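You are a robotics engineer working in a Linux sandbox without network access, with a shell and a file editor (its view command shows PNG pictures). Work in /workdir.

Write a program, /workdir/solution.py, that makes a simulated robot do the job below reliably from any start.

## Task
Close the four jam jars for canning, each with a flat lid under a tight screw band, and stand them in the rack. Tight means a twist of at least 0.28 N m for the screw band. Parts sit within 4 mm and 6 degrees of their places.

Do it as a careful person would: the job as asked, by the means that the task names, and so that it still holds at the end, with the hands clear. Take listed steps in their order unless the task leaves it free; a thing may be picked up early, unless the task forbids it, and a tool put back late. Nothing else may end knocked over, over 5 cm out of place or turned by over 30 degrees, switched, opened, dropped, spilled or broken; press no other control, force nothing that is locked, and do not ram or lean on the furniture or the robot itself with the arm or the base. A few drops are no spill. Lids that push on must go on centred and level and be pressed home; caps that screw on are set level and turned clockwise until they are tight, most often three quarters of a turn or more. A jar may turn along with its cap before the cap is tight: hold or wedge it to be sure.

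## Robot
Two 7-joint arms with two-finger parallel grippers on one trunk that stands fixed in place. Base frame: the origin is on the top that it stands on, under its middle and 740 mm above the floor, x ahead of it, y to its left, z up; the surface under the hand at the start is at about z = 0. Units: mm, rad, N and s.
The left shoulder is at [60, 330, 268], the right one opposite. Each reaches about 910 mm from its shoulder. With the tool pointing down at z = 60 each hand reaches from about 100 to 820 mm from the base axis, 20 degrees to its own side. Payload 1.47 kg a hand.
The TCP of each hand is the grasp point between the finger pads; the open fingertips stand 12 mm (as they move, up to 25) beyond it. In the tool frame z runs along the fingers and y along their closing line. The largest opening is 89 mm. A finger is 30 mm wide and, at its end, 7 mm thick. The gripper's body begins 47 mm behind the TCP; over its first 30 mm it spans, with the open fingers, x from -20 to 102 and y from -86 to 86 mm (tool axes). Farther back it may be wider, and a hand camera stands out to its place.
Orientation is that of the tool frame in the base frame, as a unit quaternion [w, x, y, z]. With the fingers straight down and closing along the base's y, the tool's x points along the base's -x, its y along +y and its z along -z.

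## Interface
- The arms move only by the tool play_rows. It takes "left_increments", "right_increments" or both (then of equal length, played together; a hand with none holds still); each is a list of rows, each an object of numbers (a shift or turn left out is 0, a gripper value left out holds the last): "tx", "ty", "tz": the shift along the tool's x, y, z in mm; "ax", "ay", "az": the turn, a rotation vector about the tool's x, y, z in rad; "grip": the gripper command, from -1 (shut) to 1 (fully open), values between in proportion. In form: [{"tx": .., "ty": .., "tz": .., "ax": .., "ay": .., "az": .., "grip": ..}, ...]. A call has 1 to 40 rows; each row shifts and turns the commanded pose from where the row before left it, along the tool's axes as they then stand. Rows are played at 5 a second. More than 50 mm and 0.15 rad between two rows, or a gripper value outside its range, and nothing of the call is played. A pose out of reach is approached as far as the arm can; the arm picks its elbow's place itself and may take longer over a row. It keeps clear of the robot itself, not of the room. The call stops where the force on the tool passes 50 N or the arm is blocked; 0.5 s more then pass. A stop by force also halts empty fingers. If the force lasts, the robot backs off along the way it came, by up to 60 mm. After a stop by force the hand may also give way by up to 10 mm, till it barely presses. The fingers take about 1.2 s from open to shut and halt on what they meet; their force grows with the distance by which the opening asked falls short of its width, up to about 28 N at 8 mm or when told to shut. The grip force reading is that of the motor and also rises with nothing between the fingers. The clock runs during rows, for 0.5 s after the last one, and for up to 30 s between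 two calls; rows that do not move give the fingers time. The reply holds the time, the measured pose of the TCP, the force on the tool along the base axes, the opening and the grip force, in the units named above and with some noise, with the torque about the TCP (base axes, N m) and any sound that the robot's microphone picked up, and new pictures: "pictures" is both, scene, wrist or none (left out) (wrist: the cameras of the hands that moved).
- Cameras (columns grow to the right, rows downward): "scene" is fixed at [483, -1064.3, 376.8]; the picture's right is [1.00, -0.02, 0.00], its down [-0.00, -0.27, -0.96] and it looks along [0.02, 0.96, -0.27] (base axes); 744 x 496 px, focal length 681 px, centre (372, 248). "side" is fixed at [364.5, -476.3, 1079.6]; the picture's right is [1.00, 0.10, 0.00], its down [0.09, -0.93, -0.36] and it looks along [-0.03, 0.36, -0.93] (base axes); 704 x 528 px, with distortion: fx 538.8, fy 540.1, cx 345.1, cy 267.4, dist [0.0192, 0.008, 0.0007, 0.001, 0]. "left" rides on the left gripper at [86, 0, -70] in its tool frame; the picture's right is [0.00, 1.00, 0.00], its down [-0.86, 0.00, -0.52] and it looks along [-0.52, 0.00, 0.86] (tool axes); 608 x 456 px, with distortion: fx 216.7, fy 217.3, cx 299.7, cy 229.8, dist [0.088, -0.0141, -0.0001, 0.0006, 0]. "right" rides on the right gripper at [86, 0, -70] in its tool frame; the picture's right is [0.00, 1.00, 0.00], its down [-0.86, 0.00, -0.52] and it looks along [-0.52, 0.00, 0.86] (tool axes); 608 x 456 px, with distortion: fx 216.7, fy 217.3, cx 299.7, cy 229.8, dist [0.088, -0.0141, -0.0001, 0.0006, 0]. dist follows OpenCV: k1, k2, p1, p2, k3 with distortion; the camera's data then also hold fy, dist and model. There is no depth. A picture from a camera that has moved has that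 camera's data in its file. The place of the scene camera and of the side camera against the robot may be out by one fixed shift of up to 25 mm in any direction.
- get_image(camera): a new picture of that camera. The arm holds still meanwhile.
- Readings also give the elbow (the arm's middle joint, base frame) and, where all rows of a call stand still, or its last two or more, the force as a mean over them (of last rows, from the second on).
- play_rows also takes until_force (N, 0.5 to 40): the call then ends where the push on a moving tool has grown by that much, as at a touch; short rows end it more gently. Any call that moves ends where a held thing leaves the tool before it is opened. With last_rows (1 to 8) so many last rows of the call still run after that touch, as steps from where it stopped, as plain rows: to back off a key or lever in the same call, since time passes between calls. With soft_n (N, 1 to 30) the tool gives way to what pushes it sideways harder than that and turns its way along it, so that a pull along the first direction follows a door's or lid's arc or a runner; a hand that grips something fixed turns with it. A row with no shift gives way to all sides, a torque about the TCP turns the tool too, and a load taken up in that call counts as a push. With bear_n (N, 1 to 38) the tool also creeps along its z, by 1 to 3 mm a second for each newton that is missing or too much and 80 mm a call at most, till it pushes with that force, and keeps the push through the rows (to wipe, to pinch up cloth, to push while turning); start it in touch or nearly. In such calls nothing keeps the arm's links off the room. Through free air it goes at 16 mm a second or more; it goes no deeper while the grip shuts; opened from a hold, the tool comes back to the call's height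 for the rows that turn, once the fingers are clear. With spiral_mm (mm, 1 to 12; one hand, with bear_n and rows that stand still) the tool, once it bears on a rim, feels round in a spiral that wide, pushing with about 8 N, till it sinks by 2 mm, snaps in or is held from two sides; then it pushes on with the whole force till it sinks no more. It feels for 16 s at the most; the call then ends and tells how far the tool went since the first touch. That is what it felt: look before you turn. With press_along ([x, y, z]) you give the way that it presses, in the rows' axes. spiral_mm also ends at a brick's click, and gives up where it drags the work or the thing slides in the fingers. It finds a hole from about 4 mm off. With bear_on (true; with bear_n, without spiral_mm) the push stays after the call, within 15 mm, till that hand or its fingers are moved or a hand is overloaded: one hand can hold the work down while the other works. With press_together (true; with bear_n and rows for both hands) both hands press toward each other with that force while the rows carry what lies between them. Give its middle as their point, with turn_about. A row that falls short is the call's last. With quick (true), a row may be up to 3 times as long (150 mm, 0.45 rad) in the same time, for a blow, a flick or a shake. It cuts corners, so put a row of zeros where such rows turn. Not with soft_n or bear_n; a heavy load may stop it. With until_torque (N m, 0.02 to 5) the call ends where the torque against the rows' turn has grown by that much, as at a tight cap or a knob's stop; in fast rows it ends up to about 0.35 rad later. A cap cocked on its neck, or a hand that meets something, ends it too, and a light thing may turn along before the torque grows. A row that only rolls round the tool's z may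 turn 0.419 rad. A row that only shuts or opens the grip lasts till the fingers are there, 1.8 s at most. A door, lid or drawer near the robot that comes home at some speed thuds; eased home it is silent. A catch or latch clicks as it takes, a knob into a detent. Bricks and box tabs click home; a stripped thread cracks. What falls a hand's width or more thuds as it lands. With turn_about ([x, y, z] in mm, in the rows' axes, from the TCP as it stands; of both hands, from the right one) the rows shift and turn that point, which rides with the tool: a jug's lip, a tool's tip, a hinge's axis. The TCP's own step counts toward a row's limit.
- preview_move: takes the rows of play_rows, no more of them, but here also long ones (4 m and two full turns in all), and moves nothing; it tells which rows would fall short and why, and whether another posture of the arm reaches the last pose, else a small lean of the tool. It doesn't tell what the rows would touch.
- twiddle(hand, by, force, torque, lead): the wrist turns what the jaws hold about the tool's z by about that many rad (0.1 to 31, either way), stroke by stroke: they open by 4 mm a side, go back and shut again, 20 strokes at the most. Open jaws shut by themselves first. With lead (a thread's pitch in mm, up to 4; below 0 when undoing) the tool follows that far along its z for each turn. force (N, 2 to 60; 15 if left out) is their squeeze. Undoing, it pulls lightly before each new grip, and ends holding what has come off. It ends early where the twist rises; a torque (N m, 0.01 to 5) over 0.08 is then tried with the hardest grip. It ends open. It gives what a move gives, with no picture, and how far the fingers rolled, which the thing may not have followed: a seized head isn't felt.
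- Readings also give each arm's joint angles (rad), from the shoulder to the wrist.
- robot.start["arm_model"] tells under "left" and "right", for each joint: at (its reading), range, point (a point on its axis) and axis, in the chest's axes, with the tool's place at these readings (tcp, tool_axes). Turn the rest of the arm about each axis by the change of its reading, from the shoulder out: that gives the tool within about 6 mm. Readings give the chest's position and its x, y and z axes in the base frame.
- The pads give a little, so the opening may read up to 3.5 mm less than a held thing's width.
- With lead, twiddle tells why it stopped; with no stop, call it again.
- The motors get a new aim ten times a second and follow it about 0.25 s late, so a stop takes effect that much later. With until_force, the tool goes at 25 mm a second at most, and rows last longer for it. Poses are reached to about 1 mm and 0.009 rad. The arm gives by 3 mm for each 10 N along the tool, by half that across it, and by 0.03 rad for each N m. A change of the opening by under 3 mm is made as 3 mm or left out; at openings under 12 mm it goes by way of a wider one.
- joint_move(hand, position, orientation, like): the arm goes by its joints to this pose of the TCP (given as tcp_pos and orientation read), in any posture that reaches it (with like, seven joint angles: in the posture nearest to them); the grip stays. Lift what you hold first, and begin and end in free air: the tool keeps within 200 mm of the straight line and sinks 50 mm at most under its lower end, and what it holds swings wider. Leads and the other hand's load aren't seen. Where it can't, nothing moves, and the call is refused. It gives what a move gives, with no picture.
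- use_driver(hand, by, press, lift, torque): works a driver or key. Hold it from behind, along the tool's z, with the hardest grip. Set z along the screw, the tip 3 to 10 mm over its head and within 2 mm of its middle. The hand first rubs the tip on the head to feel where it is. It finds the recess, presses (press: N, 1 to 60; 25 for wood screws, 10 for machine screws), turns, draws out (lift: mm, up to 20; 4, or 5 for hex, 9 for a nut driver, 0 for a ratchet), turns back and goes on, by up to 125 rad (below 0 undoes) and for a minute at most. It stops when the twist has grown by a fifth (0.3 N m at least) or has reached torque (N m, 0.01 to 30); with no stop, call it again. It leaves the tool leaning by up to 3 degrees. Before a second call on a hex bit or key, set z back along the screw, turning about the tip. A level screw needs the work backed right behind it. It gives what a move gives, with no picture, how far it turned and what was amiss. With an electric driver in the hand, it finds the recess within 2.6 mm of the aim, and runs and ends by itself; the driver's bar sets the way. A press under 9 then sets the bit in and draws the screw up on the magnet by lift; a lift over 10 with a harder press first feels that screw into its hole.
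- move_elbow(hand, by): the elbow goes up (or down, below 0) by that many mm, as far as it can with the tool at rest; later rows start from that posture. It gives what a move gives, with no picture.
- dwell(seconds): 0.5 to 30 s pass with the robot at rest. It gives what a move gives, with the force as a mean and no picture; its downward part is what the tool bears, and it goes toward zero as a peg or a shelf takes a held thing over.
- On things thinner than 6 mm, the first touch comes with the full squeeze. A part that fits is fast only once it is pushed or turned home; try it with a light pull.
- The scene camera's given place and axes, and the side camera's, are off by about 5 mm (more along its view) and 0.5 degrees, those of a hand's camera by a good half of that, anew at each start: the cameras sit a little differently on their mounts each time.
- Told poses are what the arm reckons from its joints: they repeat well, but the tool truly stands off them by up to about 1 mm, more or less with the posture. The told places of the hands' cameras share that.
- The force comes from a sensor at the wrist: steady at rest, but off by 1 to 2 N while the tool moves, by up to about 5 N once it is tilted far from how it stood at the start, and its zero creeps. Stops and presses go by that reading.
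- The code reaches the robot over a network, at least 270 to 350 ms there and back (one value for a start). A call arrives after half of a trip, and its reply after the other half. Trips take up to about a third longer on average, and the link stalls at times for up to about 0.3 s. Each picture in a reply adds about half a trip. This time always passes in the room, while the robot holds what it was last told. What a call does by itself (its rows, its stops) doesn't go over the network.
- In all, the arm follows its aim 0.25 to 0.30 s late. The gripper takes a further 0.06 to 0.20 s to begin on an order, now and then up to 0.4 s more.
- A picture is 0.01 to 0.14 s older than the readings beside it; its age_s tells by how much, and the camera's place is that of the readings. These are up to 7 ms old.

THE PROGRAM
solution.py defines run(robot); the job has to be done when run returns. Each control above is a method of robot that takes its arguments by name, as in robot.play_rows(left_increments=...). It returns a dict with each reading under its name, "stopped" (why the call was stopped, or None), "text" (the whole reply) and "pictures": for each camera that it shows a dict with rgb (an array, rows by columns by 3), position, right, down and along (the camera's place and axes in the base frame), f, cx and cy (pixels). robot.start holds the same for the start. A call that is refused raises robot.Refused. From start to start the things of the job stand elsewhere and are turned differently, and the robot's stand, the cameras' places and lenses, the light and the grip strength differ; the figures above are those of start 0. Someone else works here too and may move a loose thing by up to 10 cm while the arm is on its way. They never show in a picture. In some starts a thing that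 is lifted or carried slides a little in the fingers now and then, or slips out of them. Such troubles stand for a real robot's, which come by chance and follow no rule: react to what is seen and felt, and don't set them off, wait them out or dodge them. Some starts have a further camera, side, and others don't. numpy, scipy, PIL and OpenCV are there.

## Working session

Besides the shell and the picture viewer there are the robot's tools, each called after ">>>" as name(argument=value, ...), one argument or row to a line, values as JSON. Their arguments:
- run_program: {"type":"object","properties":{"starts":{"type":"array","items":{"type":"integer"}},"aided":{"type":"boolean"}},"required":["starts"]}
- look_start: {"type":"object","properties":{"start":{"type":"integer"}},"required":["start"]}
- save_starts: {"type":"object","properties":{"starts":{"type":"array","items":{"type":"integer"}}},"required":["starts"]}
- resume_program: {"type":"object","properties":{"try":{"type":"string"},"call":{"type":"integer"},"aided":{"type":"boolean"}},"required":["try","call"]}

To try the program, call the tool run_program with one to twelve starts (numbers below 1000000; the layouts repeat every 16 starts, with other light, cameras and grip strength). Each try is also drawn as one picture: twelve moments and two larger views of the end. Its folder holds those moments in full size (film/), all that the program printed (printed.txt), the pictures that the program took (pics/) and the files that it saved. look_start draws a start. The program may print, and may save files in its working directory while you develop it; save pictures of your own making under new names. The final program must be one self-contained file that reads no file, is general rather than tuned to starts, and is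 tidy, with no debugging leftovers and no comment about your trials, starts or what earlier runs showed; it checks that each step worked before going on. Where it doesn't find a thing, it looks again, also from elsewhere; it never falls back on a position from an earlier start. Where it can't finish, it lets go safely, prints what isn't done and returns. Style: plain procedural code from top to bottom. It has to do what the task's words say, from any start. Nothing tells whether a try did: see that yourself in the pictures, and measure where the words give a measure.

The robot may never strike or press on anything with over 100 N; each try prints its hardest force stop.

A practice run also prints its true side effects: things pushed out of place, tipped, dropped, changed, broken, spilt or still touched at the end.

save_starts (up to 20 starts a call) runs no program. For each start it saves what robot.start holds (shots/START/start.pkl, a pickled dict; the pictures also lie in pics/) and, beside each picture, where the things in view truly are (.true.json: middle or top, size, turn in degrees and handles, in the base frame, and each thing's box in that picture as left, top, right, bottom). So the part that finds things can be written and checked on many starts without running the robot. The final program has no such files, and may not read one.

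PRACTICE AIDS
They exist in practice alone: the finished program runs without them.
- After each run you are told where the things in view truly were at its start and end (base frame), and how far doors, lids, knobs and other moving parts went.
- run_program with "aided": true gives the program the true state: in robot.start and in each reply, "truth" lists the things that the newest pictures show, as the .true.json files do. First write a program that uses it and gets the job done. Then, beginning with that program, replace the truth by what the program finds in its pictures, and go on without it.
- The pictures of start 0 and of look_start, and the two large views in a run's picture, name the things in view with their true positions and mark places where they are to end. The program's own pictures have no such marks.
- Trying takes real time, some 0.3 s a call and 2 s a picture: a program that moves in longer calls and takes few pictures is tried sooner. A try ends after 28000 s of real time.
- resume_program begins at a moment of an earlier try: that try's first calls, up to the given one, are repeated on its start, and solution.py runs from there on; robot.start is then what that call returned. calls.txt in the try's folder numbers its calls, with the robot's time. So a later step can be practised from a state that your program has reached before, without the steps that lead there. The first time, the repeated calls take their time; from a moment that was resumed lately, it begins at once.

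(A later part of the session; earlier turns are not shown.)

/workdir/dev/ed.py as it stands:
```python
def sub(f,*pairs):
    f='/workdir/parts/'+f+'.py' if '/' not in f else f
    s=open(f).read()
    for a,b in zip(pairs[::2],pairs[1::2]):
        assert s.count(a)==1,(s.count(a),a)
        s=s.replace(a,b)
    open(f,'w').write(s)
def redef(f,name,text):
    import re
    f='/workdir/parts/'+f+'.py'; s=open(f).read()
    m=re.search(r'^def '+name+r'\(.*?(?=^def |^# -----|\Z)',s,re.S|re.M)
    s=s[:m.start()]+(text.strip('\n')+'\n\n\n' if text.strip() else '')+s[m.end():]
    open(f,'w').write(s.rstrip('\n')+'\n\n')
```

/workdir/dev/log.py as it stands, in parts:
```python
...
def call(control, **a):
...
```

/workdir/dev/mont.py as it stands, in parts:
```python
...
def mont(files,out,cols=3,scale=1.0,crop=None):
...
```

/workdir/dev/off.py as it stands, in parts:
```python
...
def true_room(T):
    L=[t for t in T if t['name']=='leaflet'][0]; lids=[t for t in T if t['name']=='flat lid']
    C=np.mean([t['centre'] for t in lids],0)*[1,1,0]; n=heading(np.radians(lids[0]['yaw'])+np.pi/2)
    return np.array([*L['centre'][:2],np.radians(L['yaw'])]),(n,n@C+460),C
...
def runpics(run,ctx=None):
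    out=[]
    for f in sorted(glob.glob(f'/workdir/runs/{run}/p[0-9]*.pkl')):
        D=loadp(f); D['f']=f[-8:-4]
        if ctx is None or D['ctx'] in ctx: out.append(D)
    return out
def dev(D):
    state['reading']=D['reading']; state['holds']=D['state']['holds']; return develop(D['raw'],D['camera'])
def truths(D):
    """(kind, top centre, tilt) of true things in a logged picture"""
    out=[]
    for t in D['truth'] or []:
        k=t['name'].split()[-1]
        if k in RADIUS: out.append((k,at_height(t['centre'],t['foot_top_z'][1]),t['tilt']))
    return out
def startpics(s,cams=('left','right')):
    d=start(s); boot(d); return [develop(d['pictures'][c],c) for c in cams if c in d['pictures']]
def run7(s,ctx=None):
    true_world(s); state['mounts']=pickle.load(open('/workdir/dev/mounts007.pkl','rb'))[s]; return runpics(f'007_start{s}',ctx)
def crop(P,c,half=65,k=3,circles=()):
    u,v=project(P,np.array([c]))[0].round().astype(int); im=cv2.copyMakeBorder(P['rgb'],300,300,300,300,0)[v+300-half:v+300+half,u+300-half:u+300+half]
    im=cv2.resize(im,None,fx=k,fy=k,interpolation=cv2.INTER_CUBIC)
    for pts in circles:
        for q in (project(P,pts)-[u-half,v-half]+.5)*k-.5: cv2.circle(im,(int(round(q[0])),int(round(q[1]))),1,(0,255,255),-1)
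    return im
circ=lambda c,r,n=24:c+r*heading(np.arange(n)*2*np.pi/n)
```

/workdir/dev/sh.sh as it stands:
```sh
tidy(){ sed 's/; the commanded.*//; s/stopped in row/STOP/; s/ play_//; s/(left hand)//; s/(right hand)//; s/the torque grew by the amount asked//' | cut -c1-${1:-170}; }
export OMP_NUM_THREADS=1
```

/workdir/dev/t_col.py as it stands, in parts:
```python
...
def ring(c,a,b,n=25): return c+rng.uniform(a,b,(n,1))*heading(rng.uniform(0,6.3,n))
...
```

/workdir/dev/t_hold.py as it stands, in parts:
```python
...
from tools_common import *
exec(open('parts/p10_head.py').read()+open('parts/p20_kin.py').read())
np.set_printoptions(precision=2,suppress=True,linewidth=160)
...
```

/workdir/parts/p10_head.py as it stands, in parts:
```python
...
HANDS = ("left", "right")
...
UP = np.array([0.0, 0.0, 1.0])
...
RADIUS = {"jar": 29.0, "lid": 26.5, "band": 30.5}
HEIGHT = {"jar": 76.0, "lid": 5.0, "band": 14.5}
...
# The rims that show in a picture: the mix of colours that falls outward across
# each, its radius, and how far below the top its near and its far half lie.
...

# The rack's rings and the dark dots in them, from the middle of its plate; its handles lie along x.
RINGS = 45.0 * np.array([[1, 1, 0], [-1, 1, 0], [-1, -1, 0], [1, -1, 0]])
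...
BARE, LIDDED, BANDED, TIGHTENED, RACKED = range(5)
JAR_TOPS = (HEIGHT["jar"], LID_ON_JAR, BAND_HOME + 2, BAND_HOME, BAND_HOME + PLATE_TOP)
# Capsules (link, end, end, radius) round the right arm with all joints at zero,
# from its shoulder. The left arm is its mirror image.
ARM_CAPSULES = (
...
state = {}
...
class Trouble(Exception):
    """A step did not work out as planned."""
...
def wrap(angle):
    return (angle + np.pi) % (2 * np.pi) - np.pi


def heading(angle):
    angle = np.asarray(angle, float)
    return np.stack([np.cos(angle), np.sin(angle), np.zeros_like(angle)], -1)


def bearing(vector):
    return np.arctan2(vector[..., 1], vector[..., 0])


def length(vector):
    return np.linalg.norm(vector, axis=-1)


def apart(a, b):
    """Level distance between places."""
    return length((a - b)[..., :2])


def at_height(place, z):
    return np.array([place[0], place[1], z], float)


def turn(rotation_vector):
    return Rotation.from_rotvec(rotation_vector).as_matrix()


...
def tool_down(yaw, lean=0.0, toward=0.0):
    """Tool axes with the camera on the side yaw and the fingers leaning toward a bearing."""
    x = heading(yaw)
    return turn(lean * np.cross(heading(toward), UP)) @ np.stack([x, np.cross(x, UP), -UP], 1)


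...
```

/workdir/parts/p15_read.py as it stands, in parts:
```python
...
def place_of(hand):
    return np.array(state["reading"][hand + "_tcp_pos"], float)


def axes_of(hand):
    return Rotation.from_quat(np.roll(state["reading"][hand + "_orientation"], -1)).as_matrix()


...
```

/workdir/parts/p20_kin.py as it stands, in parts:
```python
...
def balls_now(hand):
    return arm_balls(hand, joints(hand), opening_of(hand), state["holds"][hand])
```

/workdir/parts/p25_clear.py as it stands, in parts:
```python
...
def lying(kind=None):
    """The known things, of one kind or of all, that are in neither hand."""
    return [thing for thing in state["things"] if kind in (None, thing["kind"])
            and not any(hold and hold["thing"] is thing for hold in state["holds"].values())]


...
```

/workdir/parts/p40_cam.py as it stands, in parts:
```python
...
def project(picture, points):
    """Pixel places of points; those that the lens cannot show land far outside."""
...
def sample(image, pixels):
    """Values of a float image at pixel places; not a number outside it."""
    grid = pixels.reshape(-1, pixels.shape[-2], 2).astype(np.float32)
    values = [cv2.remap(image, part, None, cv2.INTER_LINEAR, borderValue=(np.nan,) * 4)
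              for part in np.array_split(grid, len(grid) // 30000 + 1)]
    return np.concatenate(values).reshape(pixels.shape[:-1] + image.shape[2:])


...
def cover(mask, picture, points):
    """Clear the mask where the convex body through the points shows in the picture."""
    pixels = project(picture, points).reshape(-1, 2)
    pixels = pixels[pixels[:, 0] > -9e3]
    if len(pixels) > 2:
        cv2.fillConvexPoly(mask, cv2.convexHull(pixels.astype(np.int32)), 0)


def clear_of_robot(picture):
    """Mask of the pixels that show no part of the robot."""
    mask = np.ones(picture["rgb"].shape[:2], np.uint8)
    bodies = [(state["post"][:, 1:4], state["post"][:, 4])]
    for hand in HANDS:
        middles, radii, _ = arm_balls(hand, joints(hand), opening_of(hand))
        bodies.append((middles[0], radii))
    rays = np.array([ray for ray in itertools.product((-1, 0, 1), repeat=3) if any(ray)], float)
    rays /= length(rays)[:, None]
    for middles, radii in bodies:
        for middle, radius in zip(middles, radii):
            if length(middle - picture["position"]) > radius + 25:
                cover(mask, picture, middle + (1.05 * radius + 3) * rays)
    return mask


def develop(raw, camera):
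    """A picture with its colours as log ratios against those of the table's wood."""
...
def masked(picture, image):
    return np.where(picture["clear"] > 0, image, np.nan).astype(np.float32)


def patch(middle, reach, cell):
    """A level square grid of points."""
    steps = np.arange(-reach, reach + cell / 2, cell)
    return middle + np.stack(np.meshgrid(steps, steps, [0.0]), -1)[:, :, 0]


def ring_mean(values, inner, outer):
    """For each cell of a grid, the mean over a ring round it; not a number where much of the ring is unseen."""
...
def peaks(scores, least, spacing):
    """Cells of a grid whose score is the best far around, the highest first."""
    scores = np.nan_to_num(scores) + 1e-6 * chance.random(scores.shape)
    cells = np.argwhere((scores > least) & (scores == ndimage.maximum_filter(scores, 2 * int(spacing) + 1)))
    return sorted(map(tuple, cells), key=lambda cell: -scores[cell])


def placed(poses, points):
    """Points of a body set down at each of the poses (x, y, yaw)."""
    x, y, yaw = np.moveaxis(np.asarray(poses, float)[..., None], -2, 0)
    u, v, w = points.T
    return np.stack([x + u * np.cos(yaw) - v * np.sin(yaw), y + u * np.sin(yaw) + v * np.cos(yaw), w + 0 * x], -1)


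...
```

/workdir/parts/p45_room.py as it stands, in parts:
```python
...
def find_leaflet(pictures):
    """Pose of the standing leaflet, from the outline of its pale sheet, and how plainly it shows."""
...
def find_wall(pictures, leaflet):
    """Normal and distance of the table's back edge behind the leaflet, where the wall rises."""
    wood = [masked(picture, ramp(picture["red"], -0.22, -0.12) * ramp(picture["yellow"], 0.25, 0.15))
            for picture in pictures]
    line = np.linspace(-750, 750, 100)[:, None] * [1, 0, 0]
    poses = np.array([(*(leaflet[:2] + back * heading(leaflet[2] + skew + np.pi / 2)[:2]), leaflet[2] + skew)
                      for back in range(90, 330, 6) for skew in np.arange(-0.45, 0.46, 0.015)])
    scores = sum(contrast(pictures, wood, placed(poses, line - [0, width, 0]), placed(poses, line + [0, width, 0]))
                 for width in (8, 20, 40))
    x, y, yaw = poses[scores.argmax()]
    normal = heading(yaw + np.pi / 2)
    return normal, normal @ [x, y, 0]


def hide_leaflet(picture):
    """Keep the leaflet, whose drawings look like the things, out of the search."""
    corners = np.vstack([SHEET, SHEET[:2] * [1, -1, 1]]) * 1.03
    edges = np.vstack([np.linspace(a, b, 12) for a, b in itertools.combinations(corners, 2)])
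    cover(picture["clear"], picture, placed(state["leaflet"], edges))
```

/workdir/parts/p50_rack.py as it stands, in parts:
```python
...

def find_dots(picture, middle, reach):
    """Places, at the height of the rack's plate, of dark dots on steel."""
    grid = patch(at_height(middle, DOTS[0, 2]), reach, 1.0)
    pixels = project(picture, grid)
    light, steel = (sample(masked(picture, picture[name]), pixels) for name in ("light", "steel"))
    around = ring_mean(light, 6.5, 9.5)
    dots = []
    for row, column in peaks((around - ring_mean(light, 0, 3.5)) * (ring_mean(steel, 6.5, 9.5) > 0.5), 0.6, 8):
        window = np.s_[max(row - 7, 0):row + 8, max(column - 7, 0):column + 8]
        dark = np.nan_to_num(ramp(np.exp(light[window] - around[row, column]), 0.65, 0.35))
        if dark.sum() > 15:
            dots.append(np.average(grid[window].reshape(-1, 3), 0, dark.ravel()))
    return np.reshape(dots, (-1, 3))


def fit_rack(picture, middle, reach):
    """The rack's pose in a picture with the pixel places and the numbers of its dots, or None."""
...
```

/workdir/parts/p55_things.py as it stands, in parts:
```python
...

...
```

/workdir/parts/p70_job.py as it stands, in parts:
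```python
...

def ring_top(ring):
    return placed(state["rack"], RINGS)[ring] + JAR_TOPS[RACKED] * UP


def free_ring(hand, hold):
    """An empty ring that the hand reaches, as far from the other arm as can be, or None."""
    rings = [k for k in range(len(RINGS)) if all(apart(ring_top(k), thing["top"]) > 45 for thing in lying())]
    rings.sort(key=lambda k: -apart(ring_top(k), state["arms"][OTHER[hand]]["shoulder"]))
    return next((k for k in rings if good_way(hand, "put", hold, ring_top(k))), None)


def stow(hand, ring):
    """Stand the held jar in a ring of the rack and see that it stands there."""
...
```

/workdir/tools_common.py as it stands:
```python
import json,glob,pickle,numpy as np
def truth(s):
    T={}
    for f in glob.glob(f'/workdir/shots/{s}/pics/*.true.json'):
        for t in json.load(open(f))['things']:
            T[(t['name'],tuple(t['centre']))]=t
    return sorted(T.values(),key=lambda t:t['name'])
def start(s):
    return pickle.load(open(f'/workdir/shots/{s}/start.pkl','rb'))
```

```bash
cd /workdir && . dev/sh.sh && python - <<'E'
import sys; sys.path.insert(0,'dev')
from ed import *
s=open('parts/p10_head.py').read(); a=s.index('RIMS = '); b=s.index("# The rack's rings")
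s=s[:a]+'''RIMS = {"jar": (((-1, 0, 1), 26.0, 8.5, 2.0), ((1, 0, -1), 22.3, 0.0, 3.5)),
        "lid": (((-1, 2, -1), 26.55, 2.0, 0.0),),
        "band": (((-1, 0, 1), 30.1, 1.4, 0.6), ((1, 0, -1), 21.9, 0.6, 0.9))}
# The colour that marks a thing, and rings (weight, depth below the top, inner
# and outer radius) in which that colour speaks for it or against it.
MARKS = {"jar": ("jam", ((0.4, 9, 0, 22), (0.3, 35, 0, 22), (0.35, 62, 0, 22), (-0.5, 9, 31, 40))),
         "lid": ("gold", ((1.0, 0, 0, 24), (-1.0, 0, 29, 35))),
         "band": ("steel", ((1.0, 0, 23.5, 28.5), (-0.7, 0, 0, 18), (-0.7, 0, 34, 40)))}

'''+s[b:]
open('parts/p10_head.py','w').write(s)
open('parts/p55_things.py','a').write('''

def spot(pictures, kind, middle, reach, least):
    """Places at the height of middle at which the top of such a thing seems to be, with their scores."""
    cell, (colour, rings) = 3.0 if reach > 300 else 1.5, MARKS[kind]
    grid = patch(middle, reach, cell)
    total, weights = 0.0, 0.02
    for picture in pictures:
        image, rays = masked(picture, picture[colour]), picture["position"] - grid
        layers = {depth: sample(image, project(picture, grid - depth * UP)) for depth in {ring[1] for ring in rings}}
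        scores = sum(share * ring_mean(layers[depth], inner / cell, outer / cell) for share, depth, inner, outer in rings)
        steepness = np.isfinite(scores) * (rays[..., 2] / length(rays)) ** 4
        total, weights = total + steepness * np.nan_to_num(scores), weights + steepness
    scores = total / weights
    return [(grid[cell], scores[cell]) for cell in peaks(scores, least, 30 / cell)]
''')
E
cat > dev/t_spot.py <<'E'
import sys; sys.path.insert(0,'/workdir/dev')
from off import *
for s in range(8):
    Ps=[dev(D) for D in run7(s,('survey',))]; t0=time.time()
    for P in Ps: hide_leaflet(P)
    print(s)
    for k,z in (('jar',76),('lid',25),('lid',5),('lid',78),('band',14.5),('band',84)):
        out=[]
        for p,sc in spot(Ps,k,np.array([350,0,z]),720,0.22)[:7]:
            d=min(apart(p,t['top']) for t in lying(k)); out.append(f'{sc:.2f}/{d:.0f}'+(f'({p[0]:.0f},{p[1]:.0f})' if d>10 and z in(76,25,14.5) else ''))
        print('   ',k,z,*out)
print(time.time()-t0)
E
python dev/t_spot.py
```

```text
0
    jar 76 0.98/4 0.96/2 0.94/1 0.89/3
    lid 25 0.92/1 0.91/2 0.89/2 0.89/2 0.37/473(149,570) 0.31/453(599,276) 0.30/460(1052,-327)
    lid 5 0.66/6 0.65/4 0.63/4 0.63/3 0.33/478 0.31/497 0.28/517
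    lid 78 0.56/18 0.49/9 0.41/413 0.37/4 0.37/14 0.27/386 0.27/296
    band 14.5 0.95/2 0.94/2 0.93/3 0.87/2
    band 84
1
    jar 76 0.99/4 0.99/1 0.95/4 0.91/3 0.24/274(656,441)
    lid 25 0.97/0 0.91/0 0.88/1 0.86/1 0.43/496(1031,408) 0.29/406(-295,24) 0.28/488(-238,390)
    lid 5 0.76/4 0.69/11 0.56/9 0.55/10 0.39/521 0.30/435 0.29/457
    lid 78 0.57/27 0.55/15 0.51/56 0.43/29 0.41/33 0.39/429 0.29/384
    band 14.5 0.98/1 0.90/3 0.85/0 0.72/1
    band 84 0.43/118
2
    jar 76 0.97/4 0.93/5 0.91/8 0.89/4
    lid 25 0.94/2 0.94/2 0.93/1 0.93/1 0.33/462(1052,354) 0.28/461(149,-558) 0.27/470(1052,411)
    lid 5 0.68/6 0.67/6 0.66/3 0.66/6 0.31/488 0.23/466
    lid 78 0.58/15 0.49/9 0.38/4 0.37/17 0.25/393 0.24/401 0.22/30
    band 14.5 0.98/1 0.96/2 0.90/3 0.89/1
    band 84 0.23/133
3
    jar 76 0.99/2 0.97/4 0.90/3 0.86/2
    lid 25 0.94/2 0.92/0 0.89/2 0.83/4 0.45/435(110,456) 0.36/484(152,510) 0.35/485(68,498)
    lid 5 0.66/4 0.61/3 0.60/5 0.58/8 0.51/457 0.39/502 0.36/508
    lid 78 0.57/40 0.51/20 0.39/433 0.38/12 0.33/386 0.30/13 0.30/423
    band 14.5 0.97/1 0.94/3 0.86/2 0.85/3
    band 84 0.40/59
4
    jar 76 0.96/5 0.92/4 0.80/3 0.80/5
    lid 25 0.96/0 0.90/3 0.86/3 0.86/1 0.28/502(1034,414) 0.24/405(-295,39)
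    lid 5 0.77/4 0.77/8 0.55/9 0.53/13 0.25/435 0.25/523
    lid 78 0.52/27 0.51/15 0.49/50 0.43/33 0.40/30 0.28/435 0.27/328
    band 14.5 0.97/0 0.94/2 0.91/1 0.87/3
    band 84 0.30/52
5
    jar 76 0.98/1 0.96/2 0.95/6 0.81/5
    lid 25 0.97/1 0.97/1 0.96/2 0.93/1 0.41/461(1052,-345) 0.34/479(152,576) 0.30/471(56,552)
    lid 5 0.66/4 0.66/4 0.65/4 0.65/3 0.36/500 0.33/498 0.30/431
    lid 78 0.56/15 0.48/11 0.40/419 0.37/4 0.36/17 0.32/377 0.27/424
    band 14.5 0.97/2 0.96/1 0.95/1 0.90/1
    band 84
6
    jar 76 0.98/1 0.91/5 0.90/3 0.81/4
    lid 25 0.94/1 0.93/2 0.91/2 0.84/1 0.34/481(1001,282) 0.33/409(914,357)
    lid 5 0.66/4 0.66/2 0.64/3 0.52/18 0.35/432 0.32/507
    lid 78 0.53/9 0.51/37 0.50/61 0.47/2 0.45/12 0.35/418 0.32/689
    band 14.5 0.97/1 0.96/2 0.90/3 0.89/3 0.39/311(-163,-189)
    band 84 0.40/230
7
    jar 76 1.00/5 0.97/1 0.91/6 0.89/4
    lid 25 0.95/2 0.93/0 0.91/2 0.84/2 0.40/435(110,456) 0.34/487(155,513) 0.30/451(1001,-192)
    lid 5 0.65/4 0.62/5 0.61/3 0.58/11 0.47/454 0.33/508 0.33/487
    lid 78 0.59/41 0.52/19 0.40/439 0.38/14 0.34/430 0.31/387 0.31/13
    band 14.5 0.97/0 0.94/2 0.94/2 0.88/2
    band 84 0.38/67
3.8011176586151123
```

```bash
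cd /workdir && . dev/sh.sh && python - <<'E'
import sys; sys.path.insert(0,'dev')
from ed import *
sub('p45_room','for back in range(90, 330, 6) for skew in np.arange(-0.45, 0.46, 0.015)','for back in range(96, 232, 4) for skew in np.arange(-0.33, 0.34, 0.015)')
E
cat > dev/t_room.py <<'E'
import sys; sys.path.insert(0,'/workdir/dev')
from off import *
def rep(Ps,s):
    L,(n,o),C=true_room(truth(s)); t0=time.time(); l,sc=find_leaflet(Ps); state['leaflet']=l
    for P in Ps: hide_leaflet(P)
    n2,o2=find_wall(Ps,l); sh=max((a['shoulder'] for a in state['arms'].values()),key=lambda p:p@n)
    return f"leaf {apart(l,L):3.0f} {np.degrees(wrap(l[2]-L[2])):3.0f} sc {sc:.2f} wall {np.degrees(wrap(bearing(n2)-bearing(n))):4.1f} at shoulder {o2-sh@n2:3.0f}/{o-sh@n:3.0f} {time.time()-t0:.0f}s"
for s in map(int,sys.argv[1:]):
    a=rep(startpics(s,('scene','left','right')),s); b=''
    if s<8: Ps=startpics(s,('scene','left','right')); b=rep(Ps+[dev(D) for D in runpics(f'007_start{s}',('survey',))][:6],s)
    print(s,a,'|',b,flush=True)
E
(python dev/t_room.py $(seq 0 13) > /tmp/a.txt & python dev/t_room.py $(seq 14 31) 100004 500011 900006 777777 > /tmp/b.txt; wait); cat /tmp/a.txt /tmp/b.txt
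```

```text
0 leaf   7  -0 sc 1.33 wall -0.6 at shoulder 361/334 1s | leaf   6  -1 sc 2.86 wall -0.3 at shoulder 357/334 2s
1 leaf   4   0 sc 0.81 wall -9.2 at shoulder 291/130 1s | leaf   2   0 sc 2.98 wall -0.3 at shoulder 151/130 2s
2 leaf   7  -0 sc 1.11 wall -0.5 at shoulder 335/334 1s | leaf   4   0 sc 2.98 wall -0.5 at shoulder 336/334 2s
3 leaf   5   1 sc 1.55 wall -0.3 at shoulder 307/284 1s | leaf   1   0 sc 3.43 wall -0.3 at shoulder 302/284 3s
4 leaf   4   1 sc 1.36 wall -0.0 at shoulder 150/130 1s | leaf   3   2 sc 3.40 wall -0.3 at shoulder 154/130 3s
5 leaf  21   1 sc 0.89 wall  0.9 at shoulder 328/334 1s | leaf   1   0 sc 2.50 wall  0.3 at shoulder 341/334 3s
6 leaf   5   0 sc 1.02 wall -0.2 at shoulder 342/334 1s | leaf   3   0 sc 2.49 wall -0.2 at shoulder 347/334 2s
7 leaf  13  -0 sc 1.33 wall -0.3 at shoulder 305/284 1s | leaf   2  -1 sc 2.57 wall  0.3 at shoulder 304/284 2s
8 leaf   8   0 sc 0.99 wall  0.6 at shoulder 338/334 1s | 
9 leaf  40   1 sc 1.02 wall -0.8 at shoulder 343/334 1s | 
10 leaf   2  -0 sc 1.13 wall  0.6 at shoulder 318/284 1s | 
11 leaf   5  -0 sc 1.23 wall -1.4 at shoulder 375/334 1s | 
12 leaf   2   0 sc 1.31 wall  0.6 at shoulder 362/334 1s | 
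13 leaf   4  -1 sc 1.02 wall -0.2 at shoulder 338/334 1s | 
14 leaf   6  -1 sc 1.07 wall -0.2 at shoulder 349/335 1s | 
15 leaf  14   1 sc 0.66 wall -0.5 at shoulder  90/130 1s | 
16 leaf  14   0 sc 1.11 wall -0.3 at shoulder 356/334 1s | 
17 leaf   6   0 sc 1.48 wall -1.4 at shoulder 171/130 1s | 
18 leaf   5   0 sc 1.21 wall  0.1 at shoulder 354/334 1s | 
19 leaf   9   2 sc 1.21 wall  2.6 at shoulder 259/284 1s | 
20 leaf  15   2 sc 0.94 wall  2.3 at shoulder 100/130 1s | 
21 leaf   5  -0 sc 1.12 wall  0.6 at shoulder 338/334 1s | 
22 leaf   1  -1 sc 1.00 wall  0.6 at shoulder 369/334 1s | 
23 leaf   4   0 sc 1.10 wall  0.0 at shoulder 271/284 1s | 
24 leaf   5  -0 sc 1.19 wall  0.0 at shoulder 352/334 1s | 
25 leaf   6  -0 sc 0.87 wall -0.2 at shoulder 350/334 1s | 
26 leaf   4  -1 sc 0.88 wall -0.8 at shoulder 252/284 1s | 
27 leaf  39   0 sc 0.95 wall  0.9 at shoulder 331/334 1s | 
28 leaf   4   0 sc 0.97 wall -0.2 at shoulder 347/334 1s | 
29 leaf   7  -1 sc 0.93 wall  0.6 at shoulder 356/334 1s | 
30 leaf   1  -1 sc 1.50 wall  0.1 at shoulder 358/335 1s | 
31 leaf  18   1 sc 0.76 wall -0.5 at shoulder 135/130 1s | 
100004 leaf   4   0 sc 1.00 wall  3.7 at shoulder  78/130 1s | 
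500011 leaf  13   0 sc 0.90 wall  3.7 at shoulder 269/334 1s | 
900006 leaf  15  -1 sc 0.73 wall  0.4 at shoulder 345/334 1s | 
777777 leaf   7   4 sc 0.90 wall  5.2 at shoulder  76/130 1s | 
```

```bash
cd /workdir && . dev/sh.sh && cat > parts/p58_look.py <<'E'

# ---------------------------------------------------------------- looking closely

def snap(hand):
    return develop(call("get_image", camera=hand)["pictures"][hand], hand)


def face(thing):
    """The kind of part that a thing shows from above."""
    return ("jar", "lid", "band")[min(thing["stage"], BANDED)] if thing["kind"] == "jar" else thing["kind"]


def check_hold(hand, picture):
    """Measure how the held thing sits in the fingers. False where it has tilted in them."""
    hold, place, tool = state["holds"][hand], place_of(hand), axes_of(hand)
    kind, up = face(hold["thing"]), tool @ tool_down(0.0, hold["lean"])[2]
    known, level = place + tool @ hold["offset"], np.stack([np.cross(tool[:, 1], up), tool[:, 1], up], 1)
    top, axes, share = trace(picture, kind, known, level, 4)
    for x, z, tilt in itertools.product((-8, 0, 8), (-5, 0), (-0.2, 0, 0.2)) if share < SURE[kind] + 0.2 else ():
        top, axes, share = max((top, axes, share), key=lambda fit: fit[2],
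                               *[trace(picture, kind, known + level @ [x, 0, z], level @ turn([0, tilt, 0]), 4)])
    if share < SURE[kind]:
        return True
    tilt = np.arcsin(axes[:, 2] @ level[:, 0]) * (kind != "jar")
    if abs(tilt) > 0.05:
        hold["lean"] -= tilt
    elif abs((top - known) @ up) < 2:
        top = trace(picture, kind, top - (top - known) @ up * up, level)[0]
    hold["offset"] = (top - place) @ tool * [1, 0, 1]
    return abs(tilt) <= 0.05


def follow_things(picture, middle, target):
    """Note which of the things in a picture have been moved. False where one has."""
    calm = True
    for kind, z in {(face(thing), thing["top"][2]) for thing in lying() if thing.get("stage") != RACKED}:
        places = [place for place, _ in spot([picture], kind, at_height(middle, z), 240, 0.68)]
        gone = [thing for thing in lying() if (face(thing), thing["top"][2]) == (kind, z)
                and all(apart(thing["top"], place) > 10 for place in places)]
        for thing in sorted(gone, key=lambda thing: thing is not target):
            strays = [place for place in places if apart(place, thing["top"]) < 125
                      and all(apart(place, other["top"]) > 45 for other in lying() if other is not thing)]
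            for top, _, share in (trace(picture, kind, place) for place in strays):
                if share > SURE[kind]:
                    calm &= apart(top, thing["top"]) < 8
                    thing["top"] = top
                    break
    return calm


def move_rack(pose):
    state["rack"] = pose
    for jar in lying("jar"):
        if jar["stage"] == RACKED:
            jar["top"] = ring_top(jar["ring"])


def follow_rack(picture, wanted):
    """Note where the rack stands. False where it has been moved."""
    hide_jars(picture)
    fit = fit_rack(picture, state["rack"], 210)
    shift = fit and apart(placed(fit["pose"], RINGS), placed(state["rack"], RINGS)).max()
    if not fit or len(fit["numbers"]) < (7 if not wanted else 3 if shift < 8 else 4):
        if wanted:
            raise Trouble("the rack is not where it was")
        return True
    if wanted or shift > 8:
        move_rack(fit["pose"])
    return shift < 8


def pinpoint(picture, thing):
    """Measure the place of a thing from close by. False where it lies well off the place known so far."""
    kind, known = face(thing), thing["top"]
    guesses = [known] + [place for place, _ in spot([picture], kind, known, 60, 0.5) if apart(place, known) < 14]
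    top, _, share = max((trace(picture, kind, guess) for guess in guesses), key=lambda fit: fit[2])
    if thing["kind"] != "jar":
        other, _, other_share = trace(picture, kind, top, free=5)
        if abs(other[2] - top[2]) > 7 and other_share > max(share + 0.1, 0.8):
            top, share = at_height(other, max(other[2], HEIGHT[kind])), other_share
    if share < SURE[kind]:
        raise Trouble(f"the {thing['kind']} is not where it was")
    thing["top"] = top
    return length(top - known) < 8


def look(hand, target):
    """Take a picture, and measure the hand's load and the target in it. False where anything has moved much."""
    picture = snap(hand)
    hide_leaflet(picture)
    calm = check_hold(hand, picture) if state["holds"][hand] else True
    calm &= follow_things(picture, place_of(hand), target)
    if isinstance(target, dict):
        calm &= pinpoint(picture, target)
    return follow_rack(picture, target == "rack") and calm
E
python - <<'E'
import sys; sys.path.insert(0,'dev')
from ed import *
sub('p58_look','''    top, axes, share = trace(picture, kind, known, level, 4)
    for x, z, tilt in itertools.product((-8, 0, 8), (-5, 0), (-0.2, 0, 0.2)) if share < SURE[kind] + 0.2 else ():
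        top, axes, share = max((top, axes, share), key=lambda fit: fit[2],
                               *[trace(picture, kind, known + level @ [x, 0, z], level @ turn([0, tilt, 0]), 4)])
''','''    fits = [trace(picture, kind, known, level, 4)]
    if fits[0][2] < SURE[kind] + 0.25:
        fits += [trace(picture, kind, known + level @ [x, 0, z], level @ turn([0, tilt, 0]), 4)
                 for x, z, tilt in itertools.product((-8, 0, 8), (-5, 0), (-0.2, 0, 0.2))]
    top, axes, share = max(fits, key=lambda fit: fit[2])
''')
sub('p10_head','''# The colour that marks''','''SURE = {"jar": 0.4, "lid": 0.55, "band": 0.55}
# The colour that marks''','its near and its far half lie.\n','its near and its far half lie.\n# Then the share of them that has to fit.\n')
redef('p40_cam','clear_of_robot','''
def clear_of_robot(picture):
    """Mask of the pixels that show neither the robot nor what it holds."""
    mask = np.ones(picture["rgb"].shape[:2], np.uint8)
    bodies = [(state["post"][:, 1:4], state["post"][:, 4])]
    for hand in HANDS:
        middles, radii, links = balls_now(hand)
        bodies.append((middles[0], radii))
        cover(mask, picture, middles[0, links == 8])
    rays = np.array([ray for ray in itertools.product((-1, 0, 1), repeat=3) if any(ray)], float)
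    rays /= length(rays)[:, None]
    for middles, radii in bodies:
        for middle, radius in zip(middles, radii):
            if length(middle - picture["position"]) > radius + 25:
                cover(mask, picture, middle + (1.05 * radius + 3) * rays)
    return mask
''')
sub('p50_rack','def find_dots(','''def ring_top(ring):
    return placed(state["rack"], RINGS)[ring] + JAR_TOPS[RACKED] * UP


def hide_jars(picture):
    """Keep the jars, which may stand in front of the rack's dots, out of the search for these."""
    for jar in lying("jar"):
        rim = jar["top"] + RADIUS["band"] * heading(np.arange(0, 6.2, 0.4))
        cover(picture["clear"], picture, np.vstack([rim, rim * [1, 1, 0]]))


def find_dots(''')
redef('p70_job','ring_top','')
sub('p45_room','''    return normal, normal @ [x, y, 0]''','''    return normal, max(normal @ [x, y, 0] - 10, *(normal @ arm["shoulder"] + 140 for arm in state["arms"].values()))''')
E
cat > dev/t_look.py <<'E'
import sys; sys.path.insert(0,'/workdir/dev')
import off; from off import *
_t=off.trace; LOG=[]
def tr(P,k,top,axes=np.eye(3),free=2):
    r=_t(P,k,top,axes,free); LOG.append((k,free,top,axes,r)); return r
off.trace=tr
R={}
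for s in range(8):
    for D in run7(s,('put_lid','take','run_band_down','stow','set_aside','tighten')):
        P=dev(D); h=D['camera']; state.update({k:D['state'][k] for k in('things','rack')}); off.snap=lambda h:P
        for j in lying('jar'):
            if j['stage']==RACKED: j['ring']=int(apart(ring_top(slice(None)),j['top']).argmin())
        hold=state['holds'][h]; o=hold and hold['offset'].copy(); t=D['target']; top=isinstance(t,dict) and t['top'].copy(); LOG.clear(); t0=time.time(); r0=state['rack']
        try: calm=look(h,t)
        except Trouble as e: print(s,D['f'],D['ctx'],'TROUBLE',e); continue
        if not calm: print(s,D['f'],D['ctx'],'not calm',hold and hold['lean'])
        R.setdefault('time',[]).append([time.time()-t0])
        if hold:
            k,_,a,ax,(b,bx,q)=LOG[0]; R.setdefault('held '+k+str(hold['thing'].get('stage','')),[]).append([*((b-a)@ax),np.degrees(bx[:,2]@ax[:,0]),q,*(hold['offset']-o)[::2]])
        if top is not False:
            b,bx,q=_t(P,face(t),t['top'],free=5); R.setdefault('target '+t['kind']+str(t.get('stage','')),[]).append([apart(top,t['top']),_t(P,face(t),t['top'])[2],b[2]-top[2],np.degrees(np.arccos(bx[2,2])),q,max(_t(P,face(t),t['top']+d*axes_of(h)[:,1])[2] for d in (-70,-30,30,70))])
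        if t=='rack': R.setdefault('rack',[]).append([apart(r0,state['rack']),np.degrees(r0[2]-state['rack'][2])])
for k,v in sorted(R.items()): v=np.array(v); print(k,len(v),'\n  mean',v.mean(0),'\n  min ',v.min(0),'\n  max ',v.max(0))
E
python dev/t_look.py
```

```text
0 p026 stow TROUBLE the jar is not where it was
3 p049 set_aside not calm 0.455166535227989
3 p054 stow TROUBLE the jar is not where it was
5 p028 stow TROUBLE the jar is not where it was
5 p036 stow TROUBLE the jar is not where it was
7 p026 stow TROUBLE the jar is not where it was
held band 15 
  mean [-0.41 -0.19  0.31 -0.89  0.87 -0.24  0.07] 
  min  [-1.43 -1.04 -0.83 -3.16  0.62 -2.18 -0.  ] 
  max  [ 0.64  0.47  0.78 -0.28  0.96  1.07  0.75]
held band2 13 
  mean [-0.17  0.08  0.54 -0.79  0.88 -0.88 -0.  ] 
  min  [-0.86 -0.69 -0.1  -1.07  0.8  -2.48 -0.  ] 
  max  [ 0.85  0.69  1.52 -0.23  0.92  0.54  0.  ]
held band3 9 
  mean [-0.13 -0.1  -0.1  -0.54  0.88  0.12  0.  ] 
  min  [-1.36 -0.85 -1.73 -1.06  0.81 -1.92 -0.  ] 
  max  [ 1.65  0.49  0.63 -0.02  0.94  2.57  0.  ]
held jar0 3 
  mean [-0.61 -0.2   1.84 -2.36  0.74  0.42 -0.63] 
  min  [-0.93 -0.75  1.6  -3.06  0.7  -0.34 -1.85] 
  max  [-0.25  0.11  2.02 -1.54  0.77  1.03  0.11]
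held lid 17 
  mean [ 0.88  0.01 -0.59  0.76  0.96 -0.06  0.  ] 
  min  [-0.35 -1.39 -1.41 -0.05  0.89 -1.31 -0.  ] 
  max  [2.07 1.36 0.18 1.26 1.   1.74 0.  ]
rack 9 
  mean [0.9  0.05] 
  min  [ 0.32 -0.23] 
  max  [1.41 0.57]
target band 15 
  mean [1.05 0.98 1.21 0.66 0.97 0.  ] 
  min  [0.3  0.89 0.67 0.12 0.92 0.  ] 
  max  [2.27 1.   1.83 1.37 1.   0.  ]
target jar0 20 
  mean [0.99 0.66 3.48 2.57 0.84 0.04] 
  min  [0.09 0.54 1.34 0.37 0.66 0.  ] 
  max  [1.83 0.75 7.7  4.54 0.99 0.17]
target jar1 27 
  mean [0.86 0.98 0.38 0.99 0.99 0.04] 
  min  [ 0.12  0.8  -0.88  0.08  0.89  0.  ] 
  max  [1.5  1.   1.86 3.05 1.   0.2 ]
target jar4 4 
  mean [1.21 0.64 3.25 0.35 0.97 0.12] 
  min  [0.76 0.58 2.25 0.25 0.89 0.  ] 
  max  [1.54 0.82 3.93 0.49 1.   0.2 ]
target lid 15 
  mean [0.92 0.91 2.21 1.64 0.96 0.  ] 
  min  [ 0.17  0.72 -0.61  0.18  0.85  0.  ] 
  max  [1.54 1.   5.1  2.53 1.   0.  ]
time 108 
  mean [0.24] 
  min  [0.07] 
  max  [0.62]
```

```bash
cd /workdir && . dev/sh.sh && python - <<'E'
import sys; sys.path.insert(0,'dev')
from ed import *
sub('p10_head','30.1, 1.4, 0.6), ((1, 0, -1), 21.9,','30.25, 1.4, 0.6), ((1, 0, -1), 22.0,')
sub('p58_look','''    if thing["kind"] != "jar":
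        other, _, other_share = trace(picture, kind, top, free=5)
        if abs(other[2] - top[2]) > 7 and other_share''','''    if kind != "jar":
        other, _, other_share = trace(picture, kind, top, free=5)
        if abs(other[2] - top[2]) > (7 if thing["kind"] == "lid" else 2) and other_share''')
E
cat > /tmp/t8.py <<'E'
import sys; sys.path.insert(0,'/workdir/dev')
from off import *
ims=[]
for s,f in ((3,'p049'),(3,'p039'),(4,'p020'),(3,'p024'),(0,'p020'),(5,'p025')):
    D=[D for D in run7(s) if D['f']==f][0]; P=dev(D); h=D['camera']; hold=state['holds'][h]; tool=axes_of(h); up=tool@tool_down(0,hold['lean'])[2]; k=face(hold['thing'])
    lev=np.stack([np.cross(tool[:,1],up),tool[:,1],up],1); t,a,q=trace(P,k,place_of(h)+tool@hold['offset'],lev,4)
    print([x for x in truths(D) if x[1][2]>100],hold['lean'],t,q,np.degrees(a[:,2]@lev[:,0]))
    ims.append(crop(P,t,90,3,[t+circ(0,r[1],36)@a.T for r in RIMS[k]]))
mont(ims,'/workdir/view/m.png',3)
E
python /tmp/t8.py
```

```text
[('band', array([257.,  -4., 122.]), 0)] 0.4 [258.34  -2.13 120.69] 0.8227848101265823 -3.2426617511653717
[('band', array([ 304., -111.,  123.]), 0)] 0.4 [ 303.97 -109.48  122.46] 0.620253164556962 -1.300207528061508
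[('jar', array([ 321., -139.,  217.]), 0)] 0.4 [ 322.59 -139.79  219.08] 0.7658227848101266 -1.539406599590946
[('jar', array([ 419., -121.,  233.]), 0), ('lid', array([ 419., -121.,  235.]), 0), ('band', array([ 419., -121.,  240.]), 0)] 0.0 [ 420.11 -120.24  239.52] 0.9177215189873418 -0.6811674109228454
[('lid', array([ 569., -221.,  117.]), 0)] 0.0 [ 568.2  -222.03  117.35] 0.9746835443037974 0.9857147201994728
[('band', array([321.,  66., 126.]), 0)] 0.0 [321.27  65.   126.47] 0.930379746835443 -0.37892806075854374
```

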